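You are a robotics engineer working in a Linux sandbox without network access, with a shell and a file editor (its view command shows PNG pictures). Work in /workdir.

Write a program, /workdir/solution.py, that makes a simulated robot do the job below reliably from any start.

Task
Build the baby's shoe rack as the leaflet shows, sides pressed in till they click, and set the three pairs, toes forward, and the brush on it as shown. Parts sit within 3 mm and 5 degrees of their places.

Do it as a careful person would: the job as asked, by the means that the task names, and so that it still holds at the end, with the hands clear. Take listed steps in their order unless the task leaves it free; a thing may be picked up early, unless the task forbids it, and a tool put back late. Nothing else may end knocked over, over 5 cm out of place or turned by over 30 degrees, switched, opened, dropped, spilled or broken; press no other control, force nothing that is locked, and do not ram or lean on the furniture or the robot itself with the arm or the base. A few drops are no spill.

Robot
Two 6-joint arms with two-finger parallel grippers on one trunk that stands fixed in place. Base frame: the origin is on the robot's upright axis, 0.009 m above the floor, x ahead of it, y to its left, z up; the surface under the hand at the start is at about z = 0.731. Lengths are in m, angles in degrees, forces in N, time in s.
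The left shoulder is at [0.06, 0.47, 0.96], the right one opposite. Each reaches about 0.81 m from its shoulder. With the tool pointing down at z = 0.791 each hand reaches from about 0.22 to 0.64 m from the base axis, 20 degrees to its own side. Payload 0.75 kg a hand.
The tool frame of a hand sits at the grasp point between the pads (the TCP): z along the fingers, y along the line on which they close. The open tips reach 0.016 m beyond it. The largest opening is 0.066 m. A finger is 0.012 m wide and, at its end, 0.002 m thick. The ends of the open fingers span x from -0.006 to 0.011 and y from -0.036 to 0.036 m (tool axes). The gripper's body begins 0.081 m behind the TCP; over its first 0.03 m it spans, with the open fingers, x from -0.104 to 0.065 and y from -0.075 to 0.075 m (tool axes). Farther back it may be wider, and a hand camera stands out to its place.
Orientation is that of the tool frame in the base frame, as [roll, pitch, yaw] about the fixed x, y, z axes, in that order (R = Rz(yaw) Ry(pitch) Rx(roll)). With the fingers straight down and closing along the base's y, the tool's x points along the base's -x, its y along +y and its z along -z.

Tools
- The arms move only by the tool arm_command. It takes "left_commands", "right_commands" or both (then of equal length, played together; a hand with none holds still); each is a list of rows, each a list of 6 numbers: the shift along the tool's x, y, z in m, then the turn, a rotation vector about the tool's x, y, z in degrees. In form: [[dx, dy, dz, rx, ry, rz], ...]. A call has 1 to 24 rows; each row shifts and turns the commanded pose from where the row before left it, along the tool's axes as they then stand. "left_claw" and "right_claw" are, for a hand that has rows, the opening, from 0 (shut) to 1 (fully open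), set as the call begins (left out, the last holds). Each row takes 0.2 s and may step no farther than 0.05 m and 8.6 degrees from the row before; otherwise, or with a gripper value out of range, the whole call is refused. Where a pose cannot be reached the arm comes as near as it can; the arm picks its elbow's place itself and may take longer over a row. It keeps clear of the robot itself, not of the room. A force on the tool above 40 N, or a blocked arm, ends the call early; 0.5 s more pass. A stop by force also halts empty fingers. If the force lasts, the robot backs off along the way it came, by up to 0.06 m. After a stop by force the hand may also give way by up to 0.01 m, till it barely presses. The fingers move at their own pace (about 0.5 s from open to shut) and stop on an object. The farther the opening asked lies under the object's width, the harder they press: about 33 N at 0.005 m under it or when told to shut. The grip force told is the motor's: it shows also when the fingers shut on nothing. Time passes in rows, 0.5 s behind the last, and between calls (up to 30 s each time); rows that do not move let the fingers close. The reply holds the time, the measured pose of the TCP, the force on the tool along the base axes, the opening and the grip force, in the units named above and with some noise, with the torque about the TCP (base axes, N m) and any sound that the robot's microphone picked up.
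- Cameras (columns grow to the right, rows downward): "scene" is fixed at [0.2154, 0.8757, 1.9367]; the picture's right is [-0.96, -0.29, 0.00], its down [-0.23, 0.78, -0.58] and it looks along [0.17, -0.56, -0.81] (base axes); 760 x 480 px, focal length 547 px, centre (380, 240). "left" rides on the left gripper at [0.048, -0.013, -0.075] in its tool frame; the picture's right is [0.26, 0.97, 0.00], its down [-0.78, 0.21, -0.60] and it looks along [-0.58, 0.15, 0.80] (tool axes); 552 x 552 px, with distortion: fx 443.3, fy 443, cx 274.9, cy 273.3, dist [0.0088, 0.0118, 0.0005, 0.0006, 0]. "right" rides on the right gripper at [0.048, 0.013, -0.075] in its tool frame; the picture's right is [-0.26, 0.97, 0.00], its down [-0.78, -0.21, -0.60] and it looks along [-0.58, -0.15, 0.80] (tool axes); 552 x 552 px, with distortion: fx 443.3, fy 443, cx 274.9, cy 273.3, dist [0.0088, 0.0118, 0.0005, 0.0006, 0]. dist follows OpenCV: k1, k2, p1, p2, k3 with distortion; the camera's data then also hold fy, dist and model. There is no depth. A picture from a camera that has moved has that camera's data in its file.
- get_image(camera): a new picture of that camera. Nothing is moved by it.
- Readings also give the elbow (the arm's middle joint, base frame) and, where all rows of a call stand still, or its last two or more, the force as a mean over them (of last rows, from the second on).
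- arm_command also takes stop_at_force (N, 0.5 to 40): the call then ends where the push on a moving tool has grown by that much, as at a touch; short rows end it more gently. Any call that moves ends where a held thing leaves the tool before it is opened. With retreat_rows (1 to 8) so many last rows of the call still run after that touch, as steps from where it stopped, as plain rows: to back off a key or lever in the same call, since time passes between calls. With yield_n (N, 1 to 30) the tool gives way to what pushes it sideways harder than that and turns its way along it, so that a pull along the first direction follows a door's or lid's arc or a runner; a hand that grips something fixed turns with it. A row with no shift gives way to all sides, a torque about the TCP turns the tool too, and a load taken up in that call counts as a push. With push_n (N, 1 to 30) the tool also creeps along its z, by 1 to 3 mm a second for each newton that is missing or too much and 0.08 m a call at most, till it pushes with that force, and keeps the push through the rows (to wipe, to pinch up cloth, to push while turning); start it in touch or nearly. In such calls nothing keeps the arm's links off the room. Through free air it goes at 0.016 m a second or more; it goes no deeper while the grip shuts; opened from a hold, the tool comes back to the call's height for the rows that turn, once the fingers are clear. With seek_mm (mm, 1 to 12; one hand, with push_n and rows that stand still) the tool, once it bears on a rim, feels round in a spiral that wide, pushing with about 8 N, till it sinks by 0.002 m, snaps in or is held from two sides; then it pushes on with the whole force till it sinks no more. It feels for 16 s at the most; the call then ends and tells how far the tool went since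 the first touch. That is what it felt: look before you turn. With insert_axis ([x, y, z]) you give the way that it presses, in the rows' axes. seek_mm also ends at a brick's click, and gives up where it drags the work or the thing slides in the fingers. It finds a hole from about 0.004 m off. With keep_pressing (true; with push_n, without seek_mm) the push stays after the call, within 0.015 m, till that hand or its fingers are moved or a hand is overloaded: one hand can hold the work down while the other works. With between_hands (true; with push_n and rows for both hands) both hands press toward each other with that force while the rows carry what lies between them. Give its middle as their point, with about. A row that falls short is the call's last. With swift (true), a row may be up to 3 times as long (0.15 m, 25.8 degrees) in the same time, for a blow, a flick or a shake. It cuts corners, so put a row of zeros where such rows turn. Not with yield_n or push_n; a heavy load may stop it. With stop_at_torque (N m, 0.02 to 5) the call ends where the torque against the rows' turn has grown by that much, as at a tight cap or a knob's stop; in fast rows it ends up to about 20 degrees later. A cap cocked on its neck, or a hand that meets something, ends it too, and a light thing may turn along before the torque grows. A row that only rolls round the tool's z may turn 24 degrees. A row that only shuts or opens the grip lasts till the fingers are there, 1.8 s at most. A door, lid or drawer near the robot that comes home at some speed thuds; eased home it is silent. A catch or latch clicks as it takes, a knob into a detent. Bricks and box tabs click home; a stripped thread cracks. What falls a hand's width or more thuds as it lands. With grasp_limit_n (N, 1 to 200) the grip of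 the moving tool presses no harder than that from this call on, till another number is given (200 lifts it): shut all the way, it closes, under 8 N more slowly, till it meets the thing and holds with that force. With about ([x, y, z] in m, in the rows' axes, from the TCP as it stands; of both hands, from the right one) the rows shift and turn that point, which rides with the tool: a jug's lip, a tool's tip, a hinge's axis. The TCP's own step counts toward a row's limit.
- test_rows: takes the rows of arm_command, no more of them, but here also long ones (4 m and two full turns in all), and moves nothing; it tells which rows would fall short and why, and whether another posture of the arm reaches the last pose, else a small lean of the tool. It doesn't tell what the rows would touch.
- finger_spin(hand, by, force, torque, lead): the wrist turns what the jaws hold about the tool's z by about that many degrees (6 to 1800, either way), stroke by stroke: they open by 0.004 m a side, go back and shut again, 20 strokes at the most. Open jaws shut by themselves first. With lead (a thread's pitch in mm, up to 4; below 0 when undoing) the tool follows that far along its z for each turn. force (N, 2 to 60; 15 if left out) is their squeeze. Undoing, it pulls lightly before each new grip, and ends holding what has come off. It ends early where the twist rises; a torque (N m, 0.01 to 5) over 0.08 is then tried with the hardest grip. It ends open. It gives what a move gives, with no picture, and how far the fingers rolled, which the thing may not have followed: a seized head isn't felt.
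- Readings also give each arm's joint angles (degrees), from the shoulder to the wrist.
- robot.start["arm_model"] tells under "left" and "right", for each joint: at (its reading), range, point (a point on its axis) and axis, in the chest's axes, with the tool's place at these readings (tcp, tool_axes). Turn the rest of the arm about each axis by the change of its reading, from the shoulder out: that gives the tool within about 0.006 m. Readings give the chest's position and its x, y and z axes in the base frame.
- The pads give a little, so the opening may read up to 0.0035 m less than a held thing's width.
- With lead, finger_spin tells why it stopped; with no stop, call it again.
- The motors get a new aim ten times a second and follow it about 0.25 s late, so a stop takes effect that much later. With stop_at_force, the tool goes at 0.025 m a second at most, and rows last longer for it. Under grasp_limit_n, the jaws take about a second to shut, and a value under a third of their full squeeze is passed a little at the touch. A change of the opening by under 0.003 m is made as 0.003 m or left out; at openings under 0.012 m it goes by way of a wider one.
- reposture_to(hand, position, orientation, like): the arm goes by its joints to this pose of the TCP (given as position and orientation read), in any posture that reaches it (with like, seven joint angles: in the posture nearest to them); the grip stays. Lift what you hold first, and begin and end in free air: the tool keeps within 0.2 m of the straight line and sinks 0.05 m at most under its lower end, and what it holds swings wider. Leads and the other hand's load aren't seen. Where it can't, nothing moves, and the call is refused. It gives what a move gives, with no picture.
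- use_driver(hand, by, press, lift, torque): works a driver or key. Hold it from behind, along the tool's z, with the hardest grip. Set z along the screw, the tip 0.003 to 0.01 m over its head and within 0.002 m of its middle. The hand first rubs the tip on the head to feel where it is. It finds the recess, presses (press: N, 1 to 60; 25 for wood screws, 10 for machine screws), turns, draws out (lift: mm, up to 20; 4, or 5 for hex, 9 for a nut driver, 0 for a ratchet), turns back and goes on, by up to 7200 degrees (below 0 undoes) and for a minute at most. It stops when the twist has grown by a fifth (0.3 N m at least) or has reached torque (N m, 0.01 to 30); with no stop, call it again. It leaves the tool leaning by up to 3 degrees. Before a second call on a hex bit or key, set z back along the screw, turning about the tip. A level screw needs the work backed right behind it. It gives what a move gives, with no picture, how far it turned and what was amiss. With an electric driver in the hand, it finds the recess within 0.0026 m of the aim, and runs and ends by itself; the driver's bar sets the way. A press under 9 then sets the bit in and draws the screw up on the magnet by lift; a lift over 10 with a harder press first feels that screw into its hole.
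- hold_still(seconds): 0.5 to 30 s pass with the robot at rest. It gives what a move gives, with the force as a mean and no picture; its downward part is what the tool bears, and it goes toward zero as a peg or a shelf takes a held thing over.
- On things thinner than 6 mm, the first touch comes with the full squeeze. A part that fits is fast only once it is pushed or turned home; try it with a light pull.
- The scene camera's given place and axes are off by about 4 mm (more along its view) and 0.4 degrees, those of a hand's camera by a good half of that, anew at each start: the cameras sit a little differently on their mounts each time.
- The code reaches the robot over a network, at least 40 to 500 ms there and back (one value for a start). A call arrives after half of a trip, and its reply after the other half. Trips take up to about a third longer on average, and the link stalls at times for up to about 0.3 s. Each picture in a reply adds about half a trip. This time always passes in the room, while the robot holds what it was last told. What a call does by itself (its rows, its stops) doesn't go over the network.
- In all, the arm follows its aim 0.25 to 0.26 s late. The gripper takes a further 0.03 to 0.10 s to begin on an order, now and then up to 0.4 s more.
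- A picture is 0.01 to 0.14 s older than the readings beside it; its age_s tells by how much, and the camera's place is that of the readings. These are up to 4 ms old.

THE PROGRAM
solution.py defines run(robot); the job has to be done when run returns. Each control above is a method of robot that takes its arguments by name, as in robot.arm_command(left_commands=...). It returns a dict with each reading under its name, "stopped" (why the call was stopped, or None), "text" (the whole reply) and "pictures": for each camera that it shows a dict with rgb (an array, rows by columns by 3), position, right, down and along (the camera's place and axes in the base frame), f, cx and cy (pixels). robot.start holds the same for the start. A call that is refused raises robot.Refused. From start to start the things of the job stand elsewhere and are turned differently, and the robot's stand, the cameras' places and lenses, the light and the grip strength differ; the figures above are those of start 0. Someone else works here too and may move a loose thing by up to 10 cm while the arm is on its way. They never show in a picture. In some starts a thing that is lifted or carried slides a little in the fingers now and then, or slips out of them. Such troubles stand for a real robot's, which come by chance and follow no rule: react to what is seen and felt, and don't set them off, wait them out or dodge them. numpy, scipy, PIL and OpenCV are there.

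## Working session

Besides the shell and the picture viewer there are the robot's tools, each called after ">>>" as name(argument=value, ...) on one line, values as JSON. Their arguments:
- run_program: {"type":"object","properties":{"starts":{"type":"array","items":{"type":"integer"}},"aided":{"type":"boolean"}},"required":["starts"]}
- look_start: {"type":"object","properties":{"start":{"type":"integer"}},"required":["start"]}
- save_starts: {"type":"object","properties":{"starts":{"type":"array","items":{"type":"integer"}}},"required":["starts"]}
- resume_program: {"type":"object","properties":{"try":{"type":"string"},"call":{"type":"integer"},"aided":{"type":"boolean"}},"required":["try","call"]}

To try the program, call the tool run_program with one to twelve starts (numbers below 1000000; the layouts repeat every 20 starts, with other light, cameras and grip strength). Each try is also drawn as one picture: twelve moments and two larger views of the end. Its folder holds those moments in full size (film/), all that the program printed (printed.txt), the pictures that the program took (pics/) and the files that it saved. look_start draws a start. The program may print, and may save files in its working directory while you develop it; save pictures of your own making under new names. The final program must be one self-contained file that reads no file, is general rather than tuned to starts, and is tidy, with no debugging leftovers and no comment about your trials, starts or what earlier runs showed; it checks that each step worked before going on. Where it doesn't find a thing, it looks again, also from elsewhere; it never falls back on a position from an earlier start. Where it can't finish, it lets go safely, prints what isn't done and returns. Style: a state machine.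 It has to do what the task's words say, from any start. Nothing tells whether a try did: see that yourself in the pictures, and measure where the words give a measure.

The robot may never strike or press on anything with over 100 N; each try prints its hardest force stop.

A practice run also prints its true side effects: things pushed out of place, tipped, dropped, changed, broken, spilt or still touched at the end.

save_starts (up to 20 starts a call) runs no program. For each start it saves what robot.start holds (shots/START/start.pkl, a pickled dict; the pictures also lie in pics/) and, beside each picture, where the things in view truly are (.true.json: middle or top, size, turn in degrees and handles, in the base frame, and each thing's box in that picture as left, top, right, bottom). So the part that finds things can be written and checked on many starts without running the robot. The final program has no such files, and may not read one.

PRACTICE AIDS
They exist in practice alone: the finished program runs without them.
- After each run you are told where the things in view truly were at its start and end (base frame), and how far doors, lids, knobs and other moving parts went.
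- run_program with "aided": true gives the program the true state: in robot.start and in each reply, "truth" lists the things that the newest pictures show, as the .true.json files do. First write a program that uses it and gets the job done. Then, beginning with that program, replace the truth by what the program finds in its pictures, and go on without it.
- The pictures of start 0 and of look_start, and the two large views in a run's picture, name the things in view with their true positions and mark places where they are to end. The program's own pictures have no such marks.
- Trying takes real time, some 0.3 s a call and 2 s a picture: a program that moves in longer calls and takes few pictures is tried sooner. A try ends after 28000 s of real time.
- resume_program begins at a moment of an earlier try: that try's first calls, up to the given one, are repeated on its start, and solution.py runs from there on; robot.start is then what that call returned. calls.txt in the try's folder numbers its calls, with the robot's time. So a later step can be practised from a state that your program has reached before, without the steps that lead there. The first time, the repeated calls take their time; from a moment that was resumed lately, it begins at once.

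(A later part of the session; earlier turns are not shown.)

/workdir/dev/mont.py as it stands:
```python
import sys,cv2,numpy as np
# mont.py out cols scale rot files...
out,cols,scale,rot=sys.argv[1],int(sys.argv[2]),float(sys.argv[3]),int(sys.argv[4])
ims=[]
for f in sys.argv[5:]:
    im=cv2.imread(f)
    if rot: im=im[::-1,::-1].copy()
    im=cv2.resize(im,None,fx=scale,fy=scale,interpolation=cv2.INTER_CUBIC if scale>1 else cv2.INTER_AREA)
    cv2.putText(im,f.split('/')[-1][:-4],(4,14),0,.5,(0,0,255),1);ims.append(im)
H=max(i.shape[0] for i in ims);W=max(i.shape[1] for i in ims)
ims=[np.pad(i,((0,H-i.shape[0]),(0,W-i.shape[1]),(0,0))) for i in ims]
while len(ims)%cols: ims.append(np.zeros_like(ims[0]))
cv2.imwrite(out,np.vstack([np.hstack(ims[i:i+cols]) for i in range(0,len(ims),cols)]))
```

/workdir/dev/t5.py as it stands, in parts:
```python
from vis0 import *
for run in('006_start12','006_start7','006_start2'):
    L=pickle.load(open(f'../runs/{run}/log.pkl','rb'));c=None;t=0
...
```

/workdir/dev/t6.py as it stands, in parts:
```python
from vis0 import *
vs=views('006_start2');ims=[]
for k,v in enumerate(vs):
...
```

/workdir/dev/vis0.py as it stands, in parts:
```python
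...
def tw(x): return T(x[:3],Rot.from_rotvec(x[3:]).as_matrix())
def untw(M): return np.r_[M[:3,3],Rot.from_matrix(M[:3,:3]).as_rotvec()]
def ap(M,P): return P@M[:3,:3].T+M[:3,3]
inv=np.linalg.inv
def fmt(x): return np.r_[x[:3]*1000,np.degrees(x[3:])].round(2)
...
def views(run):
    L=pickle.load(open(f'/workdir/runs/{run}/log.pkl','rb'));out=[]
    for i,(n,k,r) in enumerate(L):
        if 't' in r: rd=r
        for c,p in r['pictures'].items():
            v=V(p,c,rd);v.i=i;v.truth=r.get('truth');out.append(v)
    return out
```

View /tmp/a.png

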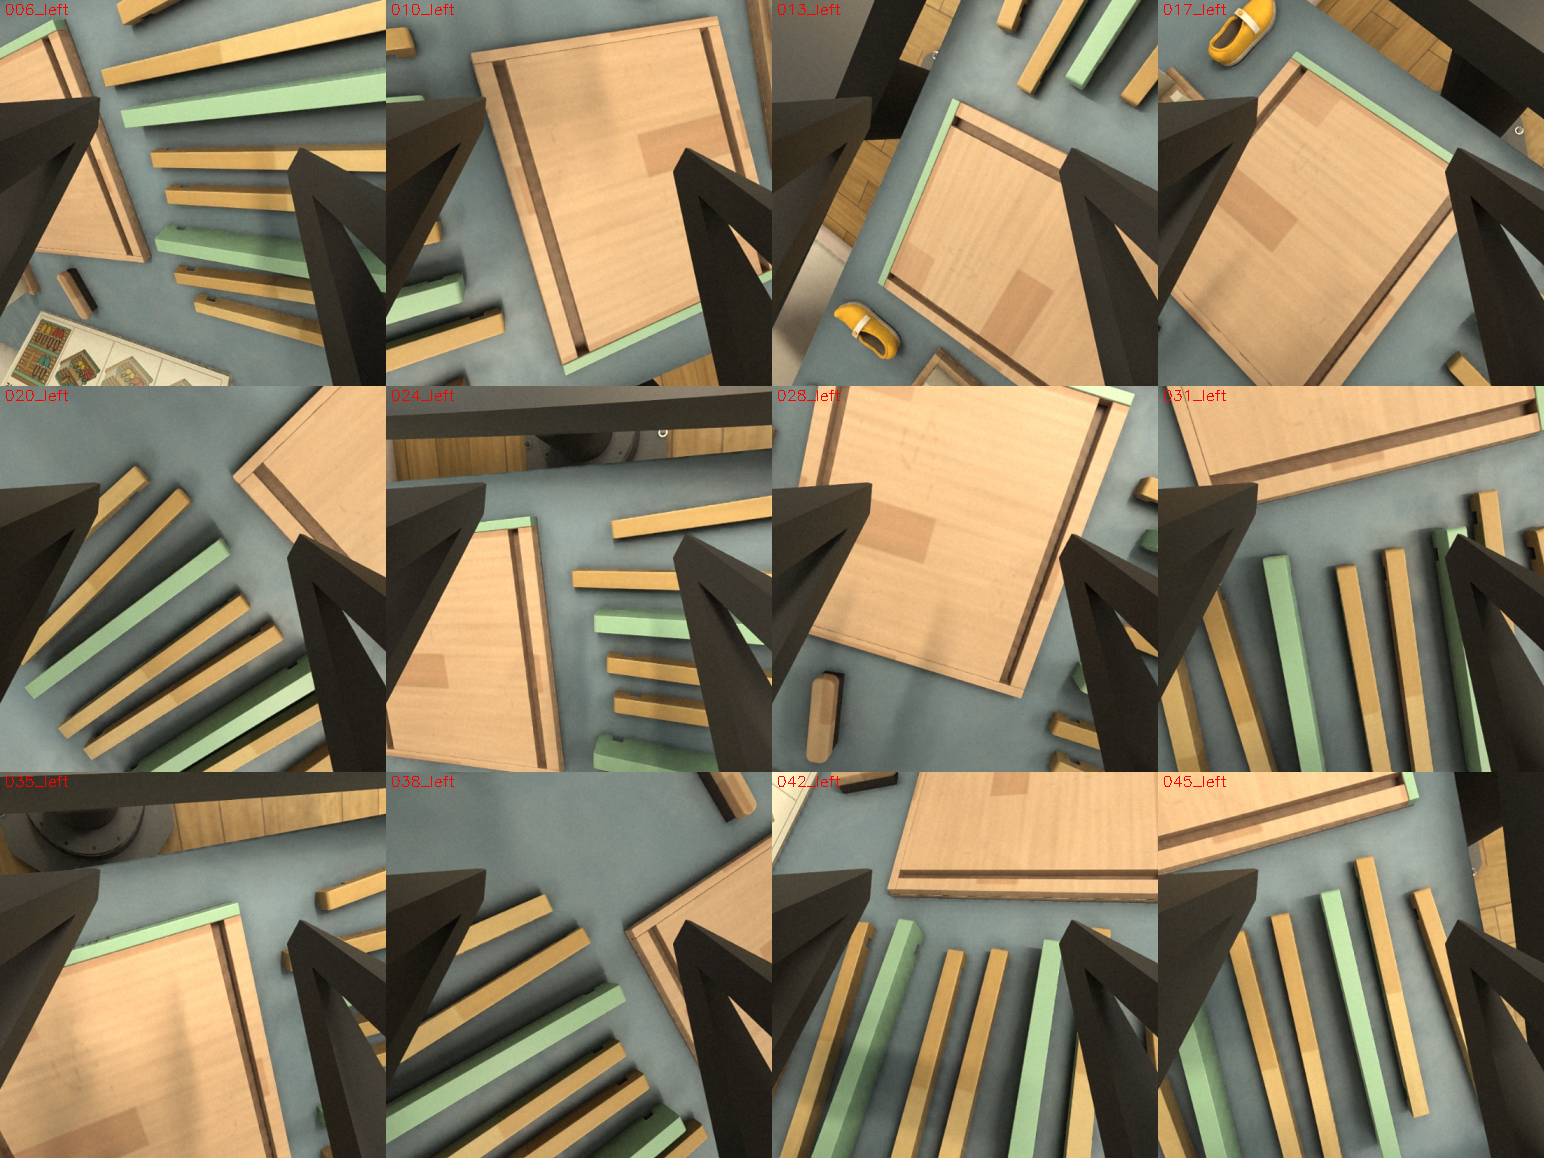

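```bash
cd /workdir/dev; cat > f1.py <<'E'
from vis0 import *
vs=views('006_start2')
ims=[]
for k in (57,53,54,55):
    v=vs[k];print(v.name,v.gap,v.K.ravel())
    im=(255*(v.rgb/255.)**0.5).astype('u1')[:,:,::-1]
    im=cv2.resize(im,None,fx=1.5,fy=1.5,interpolation=cv2.INTER_CUBIC)
    for g in range(0,552,50):
        cv2.putText(im,str(g),(int(g*1.5),12),0,.35,(0,0,255));cv2.putText(im,str(g),(0,int(g*1.5)),0,.35,(0,0,255))
        for h in range(0,552,50): cv2.circle(im,(int(g*1.5),int(h*1.5)),1,(0,0,255),-1)
    ims.append(im)
cv2.imwrite('/tmp/a.png',np.vstack([np.hstack(ims[:2]),np.hstack(ims[2:])]))
E
python3 f1.py
```

```text
left 0.066 [443.3   0.  274.4   0.  443.  272.8   0.    0.    1. ]
left 0.05 [443.3   0.  274.4   0.  443.  272.8   0.    0.    1. ]
left 0.0328 [443.3   0.  274.4   0.  443.  272.8   0.    0.    1. ]
left 0.0168 [443.3   0.  274.4   0.  443.  272.8   0.    0.    1. ]
```

View /tmp/a.png

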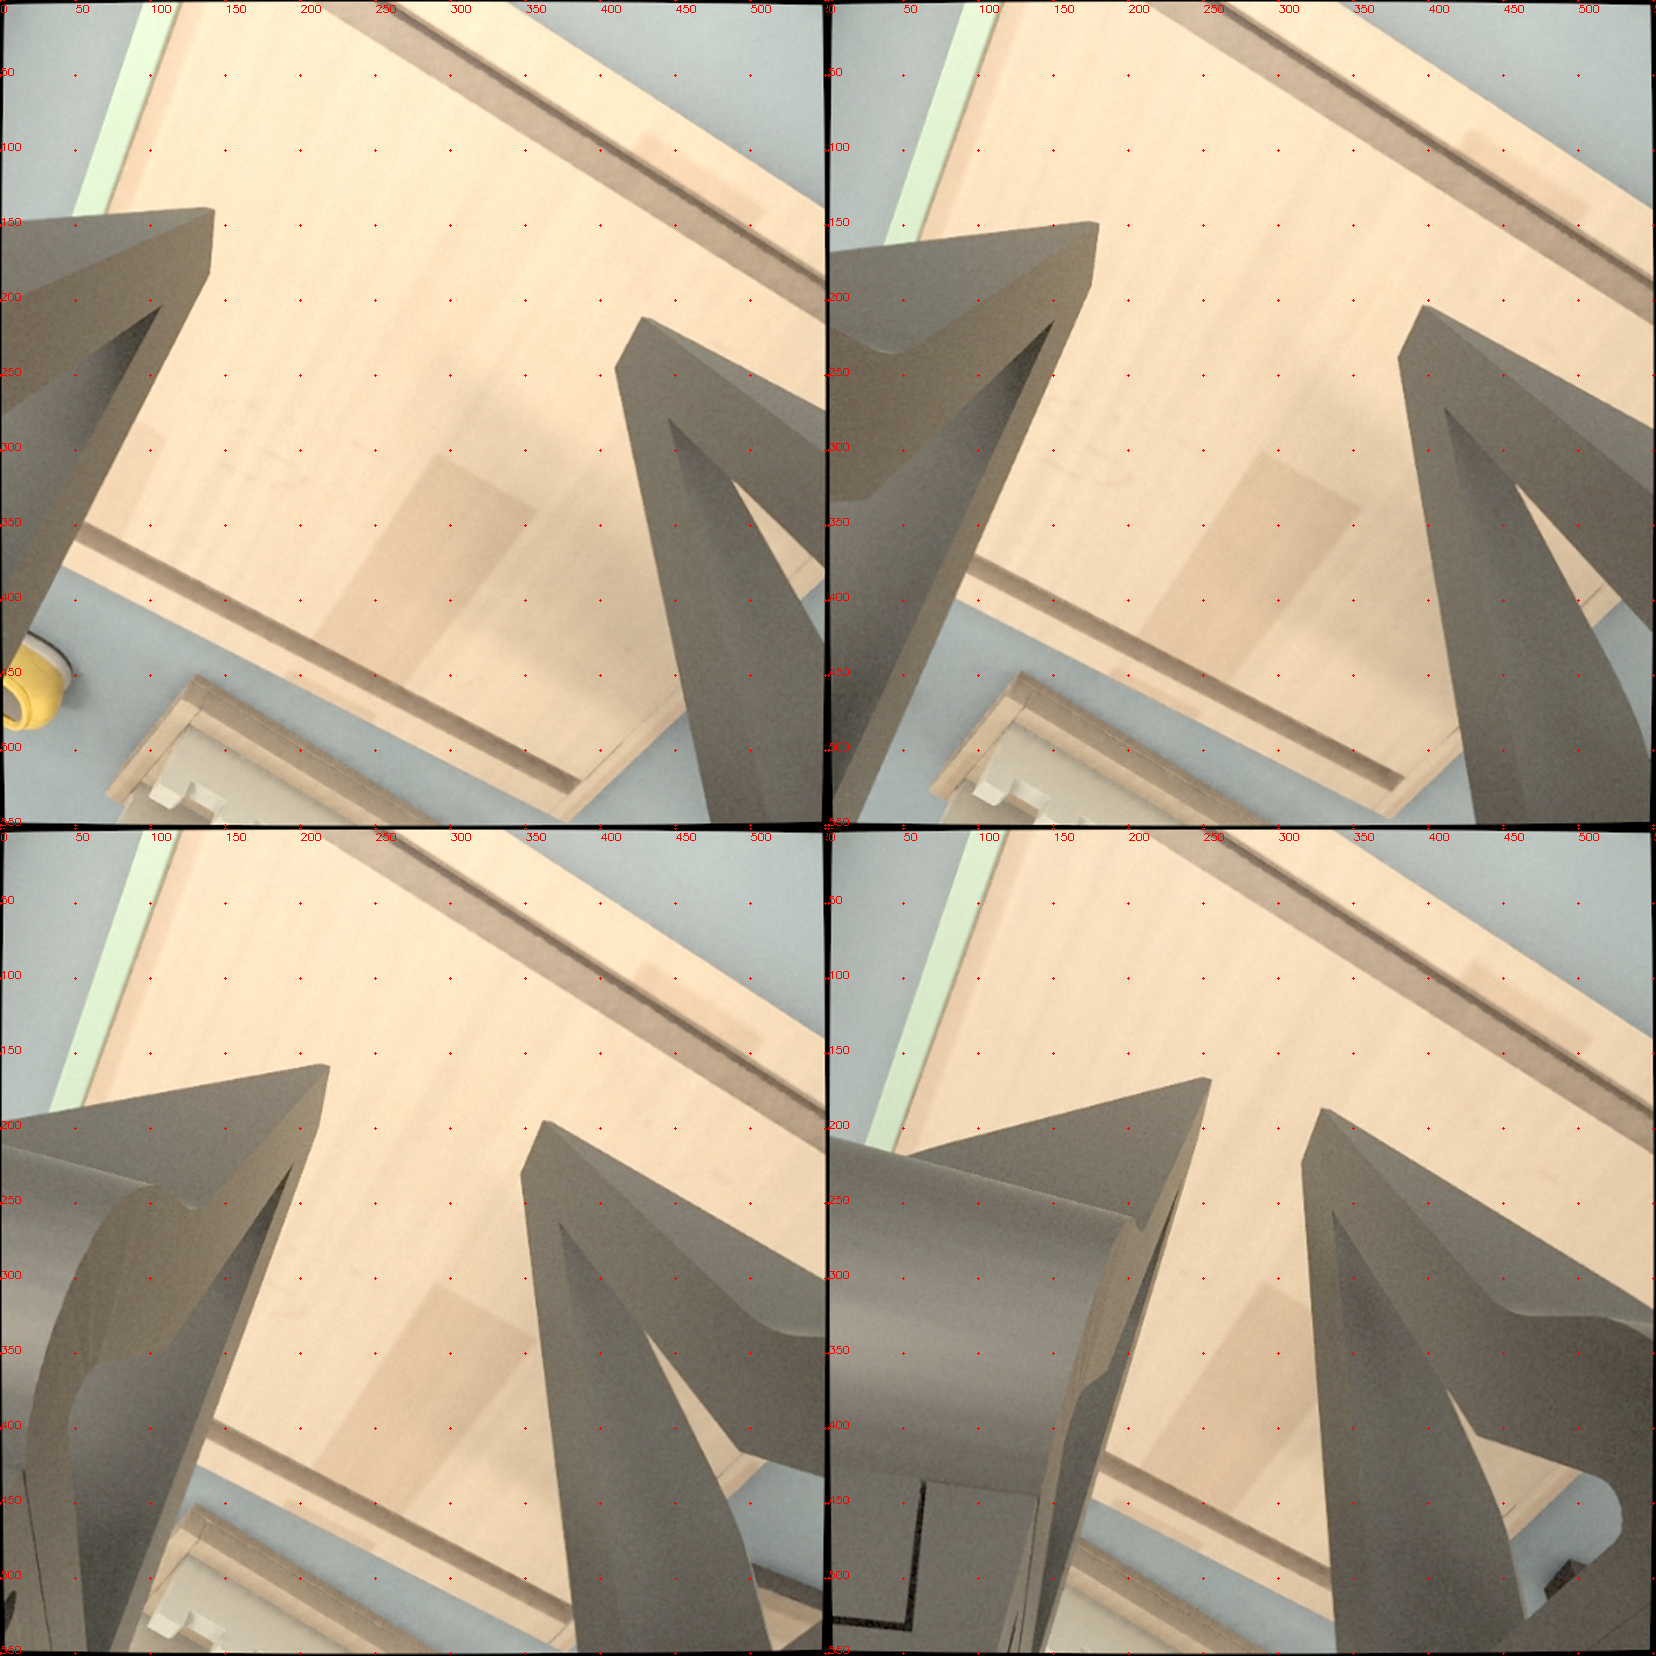

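```bash
cd /workdir; python3 dev/mont.py /tmp/a.png 5 0.56 0 $(for i in $(seq 0 19); do echo shots/$i/pics/000_right.png; done)
```

```text
(no output)
```

View /tmp/a.png

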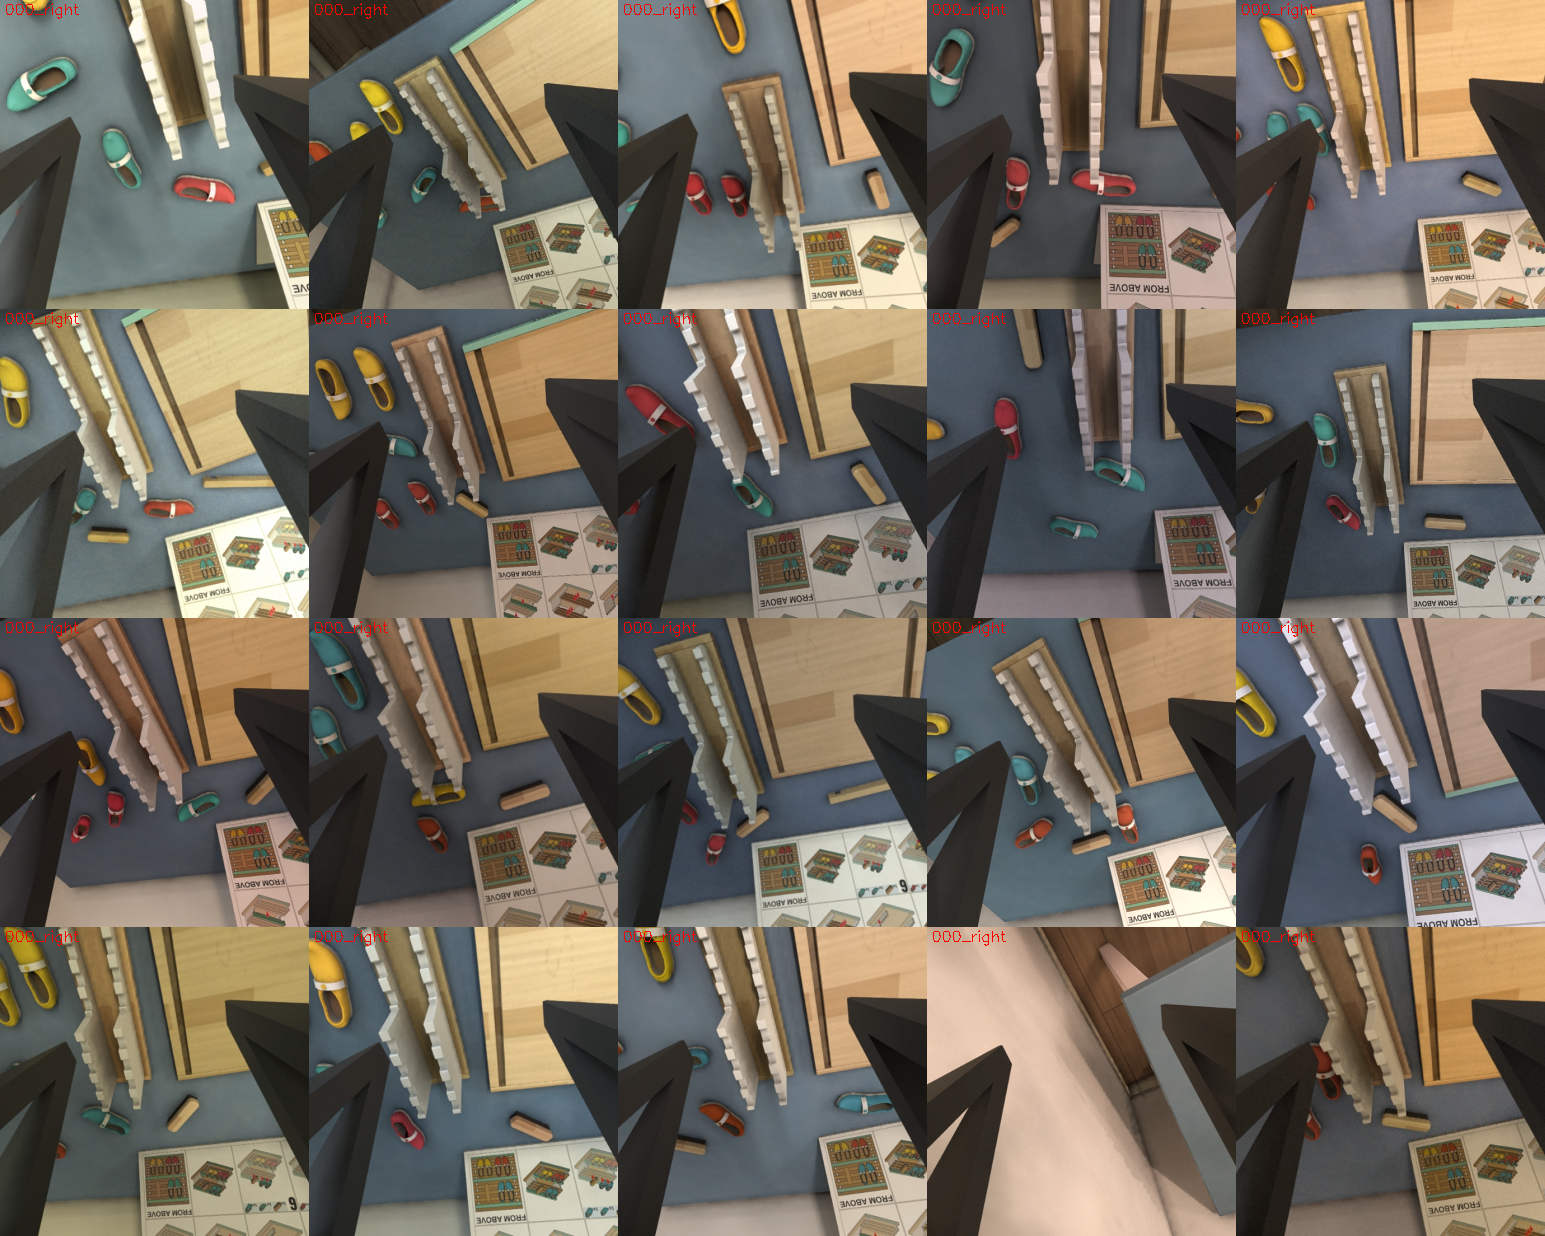

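```bash
cd /workdir/dev; cat > f2.py <<'E'
from vis0 import *
from scipy.optimize import least_squares
vs=views('006_start2');v=vs[57];K=v.K
M0={'left':tw(np.r_[np.array([47.45,-12.55,-73.8])/1e3,np.radians([-31.17,-24.02,72.45])]),'right':tw(np.r_[np.array([46.05,11.9,-74.95])/1e3,np.radians([-25.7,-33.4,100.8])])}
print(fmt(untw(inv(v.tool)@v.T0)))
gaps=[66,50,32.8,16.8]
PT={-1:[[(214,211),(206,207),(210,272),(160,306)],[(271,224),(262,221),(263,286),(225,320)],[(329,239),(321,236),(319,300),(292,335)],[(383,252),(375,249),(371,312),(354,350)]],
1:[[(642,317),(650,319),(615,368),(668,419)],[(595,305),(603,307),(570,358),(616,406)],[(543,292),(551,294),(521,345),(560,394)],[(494,280),(502,282),(473,334),(505,381)]]}
LN={-1:[[(0,298),(0,220),(3,665)],[(80,347),(0,253),(5,820)],[(205,375),(0,292),(110,824)],[(316,398),(80,327),(220,824)]],
1:[[(825,450),(825,410),(710,824)],[(825,492),(825,429),(648,824)],[(750,490),(825,453),(578,824)],[(670,472),(825,482),(509,824)]]}
def pr(M,P,K=K): Q=ap(inv(M),P/1e3)@K.T;return Q[:,:2]/Q[:,2:]
def geo(x,g,s):
    P=x[:12].reshape(4,3)+[0,g/2,0];D=np.c_[x[12:18].reshape(3,2),-np.ones(3)]
    return P*[1,s,1],D*[1,s,1]
def f(x):
    M=M0['left']@tw(x[18:]);r=[x[18:21]/.003,x[21:]/.004,[(x[2]-16)*5,(x[8]-16)*5,(x[6]+6)*5]]
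    for s in(-1,1):
        for i,g in enumerate(gaps):
            P,D=geo(x,g,s);a=pr(M,P);b=pr(M,P[:3]+20*D)
            r.append((a-(np.array(PT[s][i])/1.5-.17)).ravel());d=b-a[:3];d/=np.linalg.norm(d,axis=1)[:,None];e=np.array(LN[s][i])/1.5-.17-a[:3];r.append(d[:,0]*e[:,1]-d[:,1]*e[:,0])
    return np.concatenate(r)
x0=np.r_[6,0,16,6,2,16,-6,0,16,0,0,0,.2,0,.2,.3,-.1,0,np.zeros(6)]
r=least_squares(f,x0,loss='soft_l1');x=r.x;print(x[:12].reshape(4,3),x[12:18],fmt(untw(M0['left']@tw(x[18:]))),np.abs(r.fun).mean());print(r.fun.round(1))
np.save('fing.npy',x)
E
python3 f2.py; cd ..; python3 dev/mont.py /tmp/a.png 3 0.9 0 runs/005_start27/pics/0{16,19,21,24,29}_*.png
```

```text
[ 47.63 -12.87 -73.52 -31.18 -23.94  72.48]
[[ 3.8241  0.1496 16.073 ]
 [ 3.8504  1.4491 16.2475]
 [-5.9889 -0.0419 15.934 ]
 [-2.5618  2.0187 -1.5799]] [ 0.1999  0.1035  0.208   0.4279 -0.3871  0.121 ] [ 43.44 -14.42 -76.15 -31.04 -24.13  72.35] 0.6446837757018503
[ -0.9   1.4   0.    0.1  -0.5  -0.6   0.4  -0.3   0.1   0.1  -0.6  -0.5   0.1  -0.2   0.6   0.5  -0.8   2.    0.9  -2.   -0.2   0.2  -0.1   0.2   0.1  -0.4   0.1  -0.4
  -0.4  -1.1   5.9   0.6  -0.    0.1   0.1   0.1  -0.9   0.3  -0.3  -0.5   1.1   1.9   0.3   0.3  -0.1   0.4  -0.7  -1.   -0.6  -1.2   0.2  -0.3 -11.9   0.5   0.1   0.1
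  -0.4  -0.2   0.1   0.4   0.4  -0.3  -0.3   0.    0.3   0.2   0.   -0.3  -0.3  -0.3   0.3   1.2   0.4   0.1  -0.1   0.2   0.2   0.1  -0.2  -0.8   0.6  -0.8   0.5   2.5
  -0.   -0.1  -0.2  -0.   -0.1  -0.5  -0.4   0.5  -0.8   0.9  -1.5   0.4   0.5]
```

View /tmp/a.png

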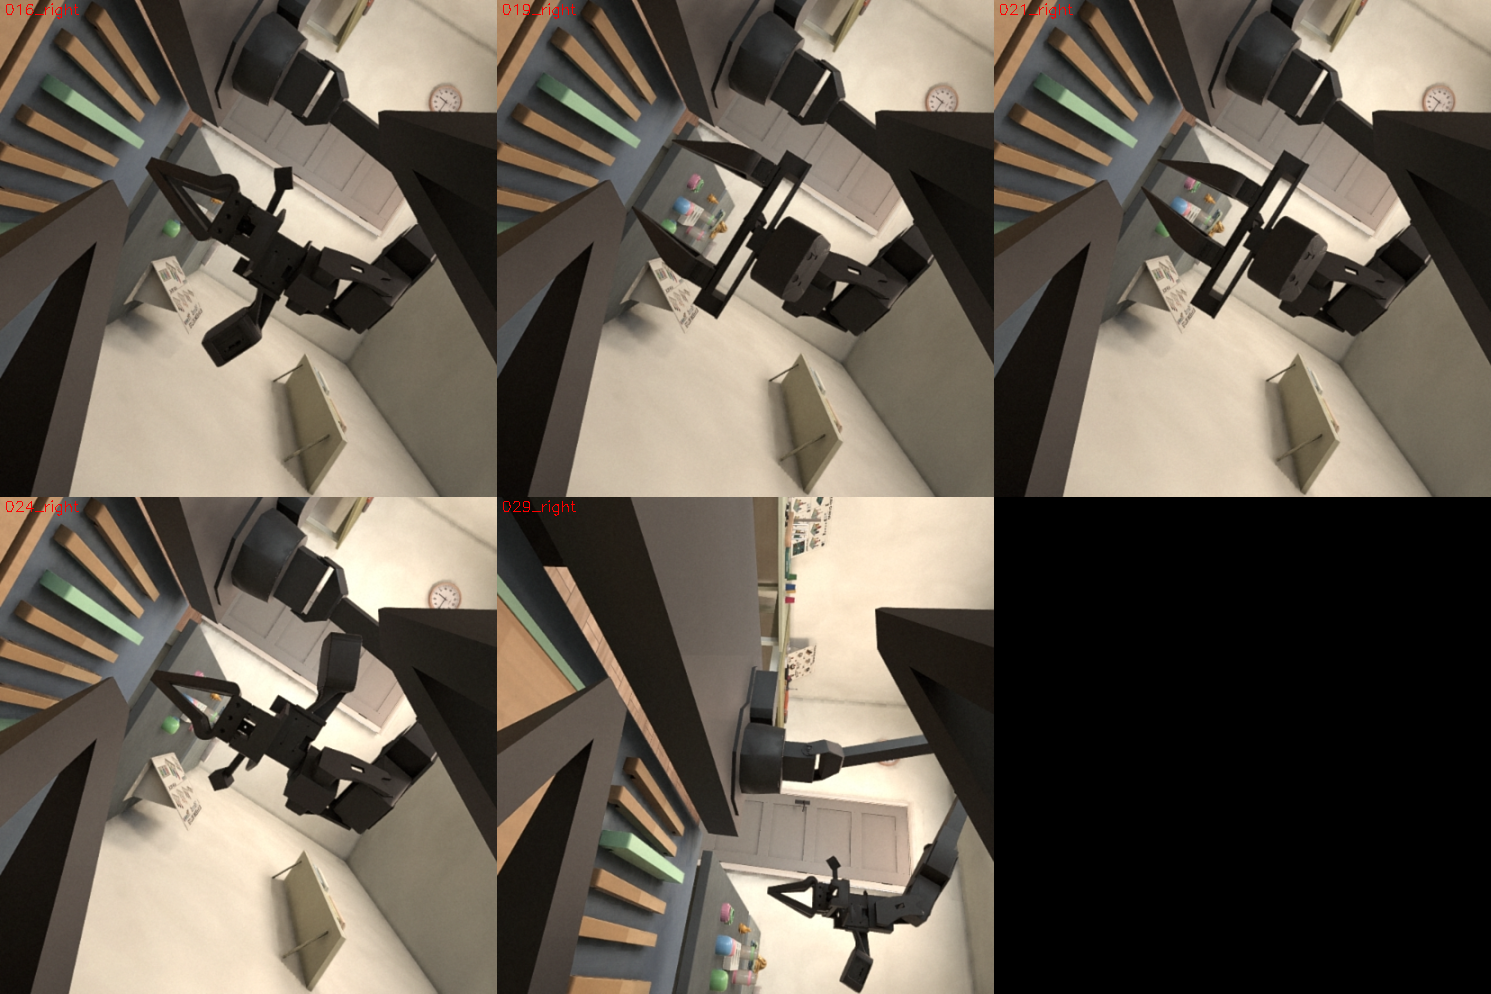

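```bash
mkdir -p /workdir/src; cd /workdir/src
cat > 10_geo.py <<'E'
"""Builds the baby's shoe rack and sets the shoes and the brush on it.

Lengths are in millimetres and angles in radians. The world frame is the base
frame lowered or raised so that z = 0 is the table top. One Kalman filter holds
the errors of the arms and cameras together with the pose of every part; it is
fed by fitting the parts' outlines to the pictures.
"""
import itertools
from types import SimpleNamespace as Record

import cv2
import numpy as np
from scipy.ndimage import gaussian_filter1d
from scipy.spatial.transform import Rotation

DEG = np.pi / 180
HANDS = ("left", "right")
UP = np.array([0.0, 0.0, 1.0])


# ---------------------------------------------------------------- geometry

def turn(axis, angle):
    c, s = np.cos(angle), np.sin(angle)
    i, j = (axis + 1) % 3, (axis + 2) % 3
    pose = np.eye(4)
    pose[i, i], pose[i, j], pose[j, i], pose[j, j] = c, -s, s, c
    return pose


def shift(x=0.0, y=0.0, z=0.0):
    pose = np.eye(4)
    pose[:3, 3] = x, y, z
    return pose


def from_twist(twist):
    pose = shift(*twist[:3])
    pose[:3, :3] = cv2.Rodrigues(np.array(twist[3:], float))[0]
    return pose


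def to_twist(pose):
    return np.concatenate([pose[:3, 3], Rotation.from_matrix(pose[:3, :3]).as_rotvec()])


def inverse(pose):
    out = np.eye(4)
    out[:3, :3] = pose[:3, :3].T
    out[:3, 3] = -pose[:3, 3] @ pose[:3, :3]
    return out


def apply(pose, points):
    return np.asarray(points) @ pose[:3, :3].T + pose[:3, 3]


def adjoint(pose):
    x, y, z = pose[:3, 3]
    out = np.zeros((6, 6))
    out[:3, :3] = out[3:, 3:] = pose[:3, :3]
    out[:3, 3:] = np.array([[0, -z, y], [z, 0, -x], [-y, x, 0]]) @ pose[:3, :3]
    return out


def norm(vectors):
    return np.sqrt(np.square(vectors).sum(-1))


def unit(vectors):
    return vectors / np.maximum(norm(vectors), 1e-12)[..., None]


def heading(pose):
    return np.arctan2(pose[1, 0], pose[0, 0])


def spread(x, y, z, roll, pitch, yaw):
    """Standard deviations of a pose, given in millimetres and degrees."""
    return np.array([x, y, z, roll * DEG, pitch * DEG, yaw * DEG])


def corners(box):
    return np.array(list(itertools.product(*zip(box[:3], box[3:6]))), float)


# -------------------------------------------------------------- kinematics

SHOULDER = {"left": np.array([60.0, 470.0, 960.0]), "right": np.array([60.0, -470.0, 960.0])}
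UPPER_ARM, FOREARM, HAND = np.array([59.55, 0.0, 300.0]), 300.0, 199.7
JOINT_AXES = (2, 1, 1, 0, 1, 0)
JOINT_LOW = np.array([-150, -95, 24, -150, 8, -171]) * DEG
JOINT_HIGH = np.array([150, 67.5, 168, 150, 122, 171]) * DEG


def links(q):
    """Frames of the six joints and of the tool, relative to the shoulder."""
    waist = turn(2, q[0])
    shoulder = waist @ turn(1, q[1])
    elbow = shoulder @ shift(*UPPER_ARM) @ turn(1, q[2] - np.pi / 2)
    forearm = elbow @ shift(FOREARM) @ turn(0, q[3])
    wrist = forearm @ turn(1, q[4])
    flange = wrist @ turn(0, q[5])
    return np.array([waist, shoulder, elbow, forearm, wrist, flange,
                     flange @ shift(HAND) @ turn(1, np.pi / 2)])


def solve_joints(tool):
    """Joint angles for a tool pose relative to the shoulder, or None if it is too far."""
    wrist = tool[:3, 3] - HAND * tool[:3, 2]
    reach, upper = norm(wrist), norm(UPPER_ARM)
    if not 50 < reach < upper + FOREARM:
        return None
    rise = np.arcsin(wrist[2] / reach)
    at_shoulder = np.arccos((upper ** 2 + reach ** 2 - FOREARM ** 2) / (2 * upper * reach))
    at_wrist = np.arccos((FOREARM ** 2 + reach ** 2 - upper ** 2) / (2 * FOREARM * reach))
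    waist = np.arctan2(wrist[1], wrist[0])
    shoulder = np.arctan2(UPPER_ARM[2], UPPER_ARM[0]) - rise - at_shoulder
    rest = (turn(2, waist) @ turn(1, at_wrist - rise)).T @ tool @ turn(1, -np.pi / 2)
    return np.array([waist, shoulder, at_wrist - rise + np.pi / 2 - shoulder,
                     np.arctan2(rest[1, 0], -rest[2, 0]), np.arccos(min(1, max(-1, rest[0, 0]))),
                     np.arctan2(rest[0, 1], rest[0, 2])])


def joint_jacobian(frames):
    """Motion of the tool point per joint, along the world's axes."""
    axes = frames[range(6), :3, JOINT_AXES]
    return np.hstack([np.cross(axes, frames[6, :3, 3] - frames[:6, :3, 3]), axes]).T


def gravity_torque(frames, load=0.0):
    """Torque (N m) that the arm's weight and a load (kg) put on each joint."""
    axes, origins = frames[range(6), :3, JOINT_AXES], frames[:6, :3, 3]
    torque = np.zeros(6)
    for link, mass, centre in ((1, 0.79, (20, 0, 226)), (2, 0.32, (106, 0, 0)),
                               (3, 0.41, (-49, 7, 0)), (4, 0.12, (47, 0, 11)),
                               (5, 0.60, (112, 0, 9)), (5, load, (HAND, 0, 0))):
        lever = (apply(frames[link], centre) - origins)[:link + 1]
        moment = lever[:, 0] * axes[:link + 1, 1] - lever[:, 1] * axes[:link + 1, 0]
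        torque[:link + 1] += 0.00981 * mass * moment
    return torque
E
cat > 30_filter.py <<'E'


# --------------------------------------------------------------- estimator

class Belief:
    """A Kalman filter whose state is handed out in blocks."""

    def __init__(self):
        self.x, self.cov = np.zeros(0), np.zeros((0, 0))

    def add(self, sigma):
        block = slice(len(self.x), len(self.x) + len(sigma))
        self.x, self.cov = np.pad(self.x, (0, len(sigma))), np.pad(self.cov, (0, len(sigma)))
        self.blur(block, sigma)
        return block

    def blur(self, block, sigma):
        self.cov[block, block] += np.diag(np.square(sigma))

    def fade(self, block, sigma, keep=0.0):
        """Lets a block forget its value, all of it or all but the share `keep`."""
        self.x[block] *= keep
        self.cov[block, :] *= np.reshape(keep, (-1, 1))
        self.cov[:, block] *= keep
        self.blur(block, sigma * np.sqrt(1 - np.square(keep)))

    def substitute(self, block, jacobian):
        """Gives a block a new meaning: its error is now `jacobian` times the state's error."""
        self.x[block] = 0
        self.cov[block, :] = jacobian @ self.cov
        self.cov[:, block] = self.cov @ jacobian.T

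    def fuse(self, jacobian, information, pull):
        """Takes in a measurement of `jacobian` times the state, in information form."""
        cross = self.cov @ jacobian.T
        gain = cross @ np.linalg.inv(np.eye(len(pull)) + information @ jacobian @ cross)
        self.x += gain @ pull
        self.cov -= gain @ information @ cross.T
        self.cov = (self.cov + self.cov.T) / 2


class Frame:
    """An uncertain pose, relative to a parent frame or to the world."""

    def __init__(self, belief, parent, local, sigma):
        self.belief, self.parent, self.nominal = belief, parent, local
        self.block = belief.add(sigma)

    @property
    def local(self):
        return self.nominal @ from_twist(self.belief.x[self.block])

    @property
    def pose(self):
        return self.parent.pose @ self.local if self.parent else self.local

    def jacobian(self):
        """Twist of this frame, in its own axes, per change of the state."""
        out = np.zeros((6, len(self.belief.x)))
        out[:, self.block] = np.eye(6)
        return out + adjoint(inverse(self.local)) @ self.parent.jacobian() if self.parent else out

    def relative(self, other):
        if other is None:
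            return self.pose, self.jacobian()
        pose = inverse(other.pose) @ self.pose
        return pose, self.jacobian() - adjoint(inverse(pose)) @ other.jacobian()

    def doubt(self, other=None):
        jacobian = self.relative(other)[1]
        return np.sqrt(np.abs(np.diag(jacobian @ self.belief.cov @ jacobian.T)))

    def attach(self, parent):
        self.nominal, jacobian = self.relative(parent)
        self.parent = parent
        self.belief.substitute(self.block, jacobian)

    def put(self, parent, local, sigma):
        self.parent, self.nominal = parent, local
        self.belief.fade(self.block, sigma)

    def blur(self, sigma):
        self.nominal = self.local
        self.belief.x[self.block] = 0
        self.belief.blur(self.block, sigma)
E
cd ../dev; cat > h1.py <<'E'
from vis0 import *
L=pickle.load(open('/workdir/runs/006_start2/log.pkl','rb'))
print(L[0][2]['arm_model']['right'])
vs=views('006_start2')
for h in('left','right'):
    m=np.array([fmt(untw(inv(v.tool)@v.T0)) for v in vs if v.name==h]);print(np.median(m,0),m.std(0),np.abs(m-np.median(m,0)).max(0))
print(L[5][2]['text'])
for h in ('left','right'):
  a=np.load(f'hy_006_start2_{h}.npy');print(a.shape);print(a[::2].round(2)[:45])
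E
python3 h1.py
```

```text
{'at': [51.4, 14.01, 0.0, 81.65, 0.14, 85.61, 50.92], 'range': [[-175.0, 175.0], [-104.0, 70.0], [0.0, 0.0], [2.0, 178.0], [-175.0, 175.0], [-105.0, 126.0], [-175.0, 175.0]], 'point': [[0.06, -0.47, -0.048], [0.06, -0.47, 0.0], [0.06, -0.47, 0.0], [0.1413, -0.3681, 0.2767], [0.2655, -0.2125, 0.2569], [0.3276, -0.1348, 0.2471], [0.3259, -0.1364, 0.1423]], 'axis': [[0.0, 0.0, 1.0], [-0.7816, 0.6238, 0.0], [0.0, 0.0, 0.0], [-0.7816, 0.6238, 0.0], [0.6208, 0.7778, -0.0987], [-0.7814, 0.624, 0.0024], [-0.0157, -0.0158, -0.9998]], 'slides': [False, False, False, False, False, False, False], 'tcp': [0.3245, -0.1379, 0.0474], 'tool_axes': [[-0.9999, -0.0073, 0.015], [-0.0076, 0.9998, -0.0157], [-0.0149, -0.0158, -0.9998]]}
[ 47.42 -12.6  -73.71 -31.2  -23.97  72.49] [0.1759 0.1748 0.1932 0.0463 0.043  0.0276] [0.42 0.44 0.52 0.12 0.13 0.06]
[ 46.09  11.93 -74.96 -25.71 -33.39 100.84] [0.1627 0.134  0.1598 0.0425 0.0504 0.0346] [0.48 0.34 0.39 0.11 0.12 0.09]
t: 7.7
left_position: [0.3219, 0.358, 0.9243]
left_orientation: [-153.9, -2.0, 153.0]
left_contact_force: [0.2, -0.3, 0.9]
left_mean force: [0.48, -0.16, 1.02]
left_moment: [0.08, 0.05, 0.01]
left_finger_gap: 0.066
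left_finger_force: 0.0
left_joint angles: [6.8, -1.0, 0.0, 122.7, 25.1, 71.6, -30.6]
left_elbow: [0.1141, 0.4639, 1.2609]
right_position: [0.3001, -0.4491, 1.0462]
right_orientation: [179.2, 0.0, -180.0]
right_contact_force: [1.4, -0.1, 0.3]
right_mean force: [1.48, 0.43, 0.72]
right_moment: [-0.02, 0.0, -0.02]
right_finger_gap: 0.066
right_finger_force: 0.0
right_joint angles: [4.3, -22.3, 0.0, 115.0, 0.8, 87.3, 4.2]
right_elbow: [0.001, -0.474, 1.2599]
chest position: [0.0, -0.0, 0.9599]
chest axes: [[1.0, 0.0, 0.0], [0.0, 1.0, 0.0], [0.0, 0.0, 1.0]]
(82, 12)
[[-46.37   9.53 103.7   -0.    66.77 -26.37 -46.2    9.8  104.7   -0.    66.9  -26.4 ]
 [-48.87   7.03 106.2   -2.5   64.27 -28.87 -49.2    8.2  106.3   -2.4   64.2  -28.9 ]
 [-47.87   8.03 105.2   -1.5   65.27 -27.87 -48.     8.4  106.    -1.4   65.4  -27.9 ]
 [-46.87   9.03 104.2   -0.5   66.27 -26.87 -46.9    9.2  105.3   -0.4   66.3  -26.7 ]
 [-45.87  10.03 103.2    0.5   67.27 -25.87 -46.2   10.4  103.9    0.5   67.5  -25.8 ]
 [-44.87  11.03 102.2    1.5   68.27 -24.87 -45.2   11.3  103.     1.5   68.4  -24.9 ]
 [-44.87  11.03 102.2    1.5   68.27 -24.87 -44.8   11.7  102.6    1.5   68.8  -24.6 ]
 [-45.87  10.03 103.2    0.5   67.27 -25.87 -45.4   11.6  102.9    0.6   67.5  -25.5 ]
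 [-46.87   9.03 104.2   -0.5   66.27 -26.87 -46.6   10.5  103.9   -0.3   66.7  -26.6 ]
 [-47.87   8.03 105.2   -1.5   65.27 -27.87 -47.6    9.5  104.9   -1.3   65.8  -27.9 ]
 [-48.87   7.03 106.2   -2.5   64.27 -28.87 -48.5    8.4  106.1   -2.5   64.6  -28.6 ]
 [-49.37   6.53 106.7   -3.    63.77 -29.37 -49.     8.2  106.4   -2.8   64.1  -29.1 ]
 [-49.17   6.73 106.5   -2.8   63.97 -29.17 -49.1    8.   106.5   -2.8   64.   -29.1 ]
 [-48.97   6.93 106.3   -2.6   64.17 -28.97 -49.1    8.   106.5   -2.8   64.3  -29.1 ]
 [-48.77   7.13 106.1   -2.4   64.37 -28.77 -49.     8.   106.5   -2.8   64.3  -28.9 ]
 [-48.57   7.33 105.9   -2.2   64.57 -28.57 -49.     8.   106.5   -2.2   64.5  -28.9 ]
 [-48.37   7.53 105.7   -2.    64.77 -28.37 -48.7    8.   106.5   -2.2   64.8  -28.4 ]
 [-48.17   7.73 105.5   -1.8   64.97 -28.17 -48.5    8.3  106.4   -1.7   64.9  -28.3 ]
 [-47.97   7.93 105.3   -1.6   65.17 -27.97 -48.3    8.3  106.4   -1.7   64.9  -28.2 ]
 [-47.77   8.13 105.1   -1.4   65.37 -27.77 -48.1    8.4  106.2   -1.7   65.2  -27.9 ]
 [-47.57   8.33 104.9   -1.2   65.57 -27.57 -47.9    8.6  106.    -1.2   65.5  -27.8 ]
 [-47.37   8.53 104.7   -1.    65.77 -27.37 -47.6    8.7  106.    -1.2   65.5  -27.6 ]
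 [-47.17   8.73 104.5   -0.8   65.97 -27.17 -47.3    9.2  105.4   -0.7   66.   -27.2 ]
 [-46.97   8.93 104.3   -0.6   66.17 -26.97 -47.3    9.2  105.4   -0.7   66.   -27.2 ]
 [-46.77   9.13 104.1   -0.4   66.37 -26.77 -46.8    9.5  105.3   -0.7   66.2  -26.6 ]
 [-46.57   9.33 103.9   -0.2   66.57 -26.57 -46.8   10.   104.7   -0.2   66.6  -26.5 ]
 [-46.37   9.53 103.7   -0.    66.77 -26.37 -46.7   10.2  104.5   -0.2   66.6  -26.5 ]
 [-46.57   9.33 103.9   -0.2   66.57 -26.57 -46.7   10.2  104.5   -0.2   66.7  -26.5 ]
 [-46.77   9.13 104.1   -0.4   66.37 -26.77 -46.7   10.2  104.5   -0.2   66.7  -26.6 ]
 [-46.97   8.93 104.3   -0.6   66.17 -26.97 -46.7   10.2  104.5   -0.4   66.4  -26.7 ]
 [-47.17   8.73 104.5   -0.8   65.97 -27.17 -46.8   10.2  104.6   -0.8   66.1  -26.9 ]
 [-47.37   8.53 104.7   -1.    65.77 -27.37 -47.    10.1  104.6   -0.8   66.1  -27.  ]
 [-47.57   8.33 104.9   -1.2   65.57 -27.57 -47.2    9.7  105.1   -1.2   65.6  -27.3 ]
 [-47.77   8.13 105.1   -1.4   65.37 -27.77 -47.5    9.6  105.2   -1.2   65.6  -27.7 ]
 [-47.97   7.93 105.3   -1.6   65.17 -27.97 -47.6    9.1  105.6   -1.5   65.3  -27.8 ]
 [-48.17   7.73 105.5   -1.8   64.97 -28.17 -47.9    9.1  105.6   -1.5   65.3  -28.  ]
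 [-48.37   7.53 105.7   -2.    64.77 -28.37 -48.1    8.6  105.9   -1.8   64.8  -28.2 ]
 [-48.57   7.33 105.9   -2.2   64.57 -28.57 -48.4    8.6  106.1   -2.1   64.7  -28.4 ]
 [-48.77   7.13 106.1   -2.4   64.37 -28.77 -48.5    8.5  106.1   -2.1   64.6  -28.5 ]
 [-48.97   6.93 106.3   -2.6   64.17 -28.97 -48.7    8.3  106.4   -2.4   64.2  -28.7 ]
 [-49.17   6.73 106.5   -2.8   63.97 -29.17 -49.     8.   106.6   -2.6   64.2  -28.9 ]]
(82, 12)
[[50.55 15.26 95.45  0.   69.3  30.55 50.4  15.6  96.5  -0.1  69.2  31.1 ]
 [48.05 12.76 97.95 -2.5  66.8  28.05 47.6  14.2  98.   -2.5  66.7  27.8 ]
 [49.05 13.76 96.95 -1.5  67.8  29.05 48.8  14.3  97.6  -1.6  67.8  28.9 ]
 [50.05 14.76 95.95 -0.5  68.8  30.05 49.7  15.4  96.5  -0.5  68.9  29.3 ]
 [51.05 15.76 94.95  0.5  69.8  31.05 50.9  16.3  95.9   0.3  69.5  30.7 ]
 [52.05 16.76 93.95  1.5  70.8  32.05 52.   17.2  94.8   1.4  70.9  32.1 ]
 [52.05 16.76 93.95  1.5  70.8  32.05 52.2  17.7  94.4   1.7  71.1  32.3 ]
 [51.05 15.76 94.95  0.5  69.8  31.05 51.3  17.5  95.1   0.4  69.8  31.5 ]
 [50.05 14.76 95.95 -0.5  68.8  30.05 50.2  16.4  96.   -0.3  69.   30.1 ]
 [49.05 13.76 96.95 -1.5  67.8  29.05 49.2  15.4  96.9  -1.1  68.2  29.  ]
 [48.05 12.76 97.95 -2.5  66.8  28.05 48.3  14.5  97.7  -2.4  67.4  28.4 ]
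 [47.55 12.26 98.45 -3.   66.3  27.55 47.6  13.6  98.6  -3.   66.7  27.4 ]
 [47.75 12.46 98.25 -2.8  66.5  27.75 47.7  13.6  98.6  -2.9  66.6  27.6 ]
 [47.95 12.66 98.05 -2.6  66.7  27.95 47.8  13.6  98.6  -2.7  66.6  27.6 ]
 [48.15 12.86 97.85 -2.4  66.9  28.15 47.9  13.6  98.6  -2.3  67.   27.7 ]
 [48.35 13.06 97.65 -2.2  67.1  28.35 48.2  13.6  98.5  -2.3  67.1  27.9 ]
 [48.55 13.26 97.45 -2.   67.3  28.55 48.3  13.6  98.5  -2.   67.1  28.3 ]
 [48.75 13.46 97.25 -1.8  67.5  28.75 48.6  13.7  98.3  -2.   67.6  28.6 ]
 [48.95 13.66 97.05 -1.6  67.7  28.95 48.7  14.   97.9  -1.7  67.8  28.7 ]
 [49.15 13.86 96.85 -1.4  67.9  29.15 49.   14.   97.9  -1.7  67.8  28.8 ]
 [49.35 14.06 96.65 -1.2  68.1  29.35 49.1  14.4  97.6  -1.3  68.   29.2 ]
 [49.55 14.26 96.45 -1.   68.3  29.55 49.2  14.5  97.4  -0.9  68.3  29.3 ]
 [49.75 14.46 96.25 -0.8  68.5  29.75 49.5  14.5  97.4  -0.9  68.3  29.3 ]
 [49.95 14.66 96.05 -0.6  68.7  29.95 49.7  14.8  97.3  -0.6  68.3  29.7 ]
 [50.15 14.86 95.85 -0.4  68.9  30.15 50.   15.2  96.9  -0.3  68.7  29.9 ]
 [50.35 15.06 95.65 -0.2  69.1  30.35 50.2  15.4  96.5  -0.4  69.2  30.  ]
 [50.55 15.26 95.45  0.   69.3  30.55 50.3  15.5  96.2  -0.1  69.6  30.1 ]
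 [50.35 15.06 95.65 -0.2  69.1  30.35 50.3  15.5  96.2  -0.2  69.1  30.1 ]
 [50.15 14.86 95.85 -0.4  68.9  30.15 50.3  15.5  96.2  -0.2  69.1  30.1 ]
 [49.95 14.66 96.05 -0.6  68.7  29.95 50.3  15.5  96.3  -0.3  68.7  30.1 ]
 [49.75 14.46 96.25 -0.8  68.5  29.75 49.9  15.5  96.4  -0.7  68.7  29.9 ]
 [49.55 14.26 96.45 -1.   68.3  29.55 49.9  15.5  96.6  -0.9  68.5  29.9 ]
 [49.35 14.06 96.65 -1.2  68.1  29.35 49.5  15.5  96.8  -0.9  68.4  29.6 ]
 [49.15 13.86 96.85 -1.4  67.9  29.15 49.3  15.3  96.9  -1.   68.3  29.5 ]
 [48.95 13.66 97.05 -1.6  67.7  28.95 49.   15.   97.4  -1.6  67.7  28.9 ]
 [48.75 13.46 97.25 -1.8  67.5  28.75 49.   15.   97.4  -1.7  67.7  28.9 ]
 [48.55 13.26 97.45 -2.   67.3  28.55 48.8  15.   97.4  -1.8  67.7  28.8 ]
 [48.35 13.06 97.65 -2.2  67.1  28.35 48.5  14.6  97.6  -1.9  67.7  28.5 ]
 [48.15 12.86 97.85 -2.4  66.9  28.15 48.3  14.5  97.8  -2.   67.3  28.4 ]
 [47.95 12.66 98.05 -2.6  66.7  27.95 48.2  14.2  98.   -2.5  67.2  28.1 ]
 [47.75 12.46 98.25 -2.8  66.5  27.75 48.1  14.2  98.   -2.6  67.   28.  ]]
```

```bash
cd /workdir/dev; cat > s1.py <<'E'
from vis0 import *
ims=[]
for run in ('006_start2','006_start7'):
  vs=views(run)
  for k,v in enumerate(vs[112:]):
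    im=cv2.resize(v.rgb[110:430,115:435,::-1],None,fx=.8,fy=.8);cv2.putText(im,str(k+112),(3,12),0,.4,(0,0,255));ims.append(im)
ims=ims[:30]
cv2.imwrite('/tmp/a.png',np.vstack([np.hstack(ims[i:i+6]) for i in range(0,30,6)]))
E
python3 s1.py
```

```text
(no output)
```

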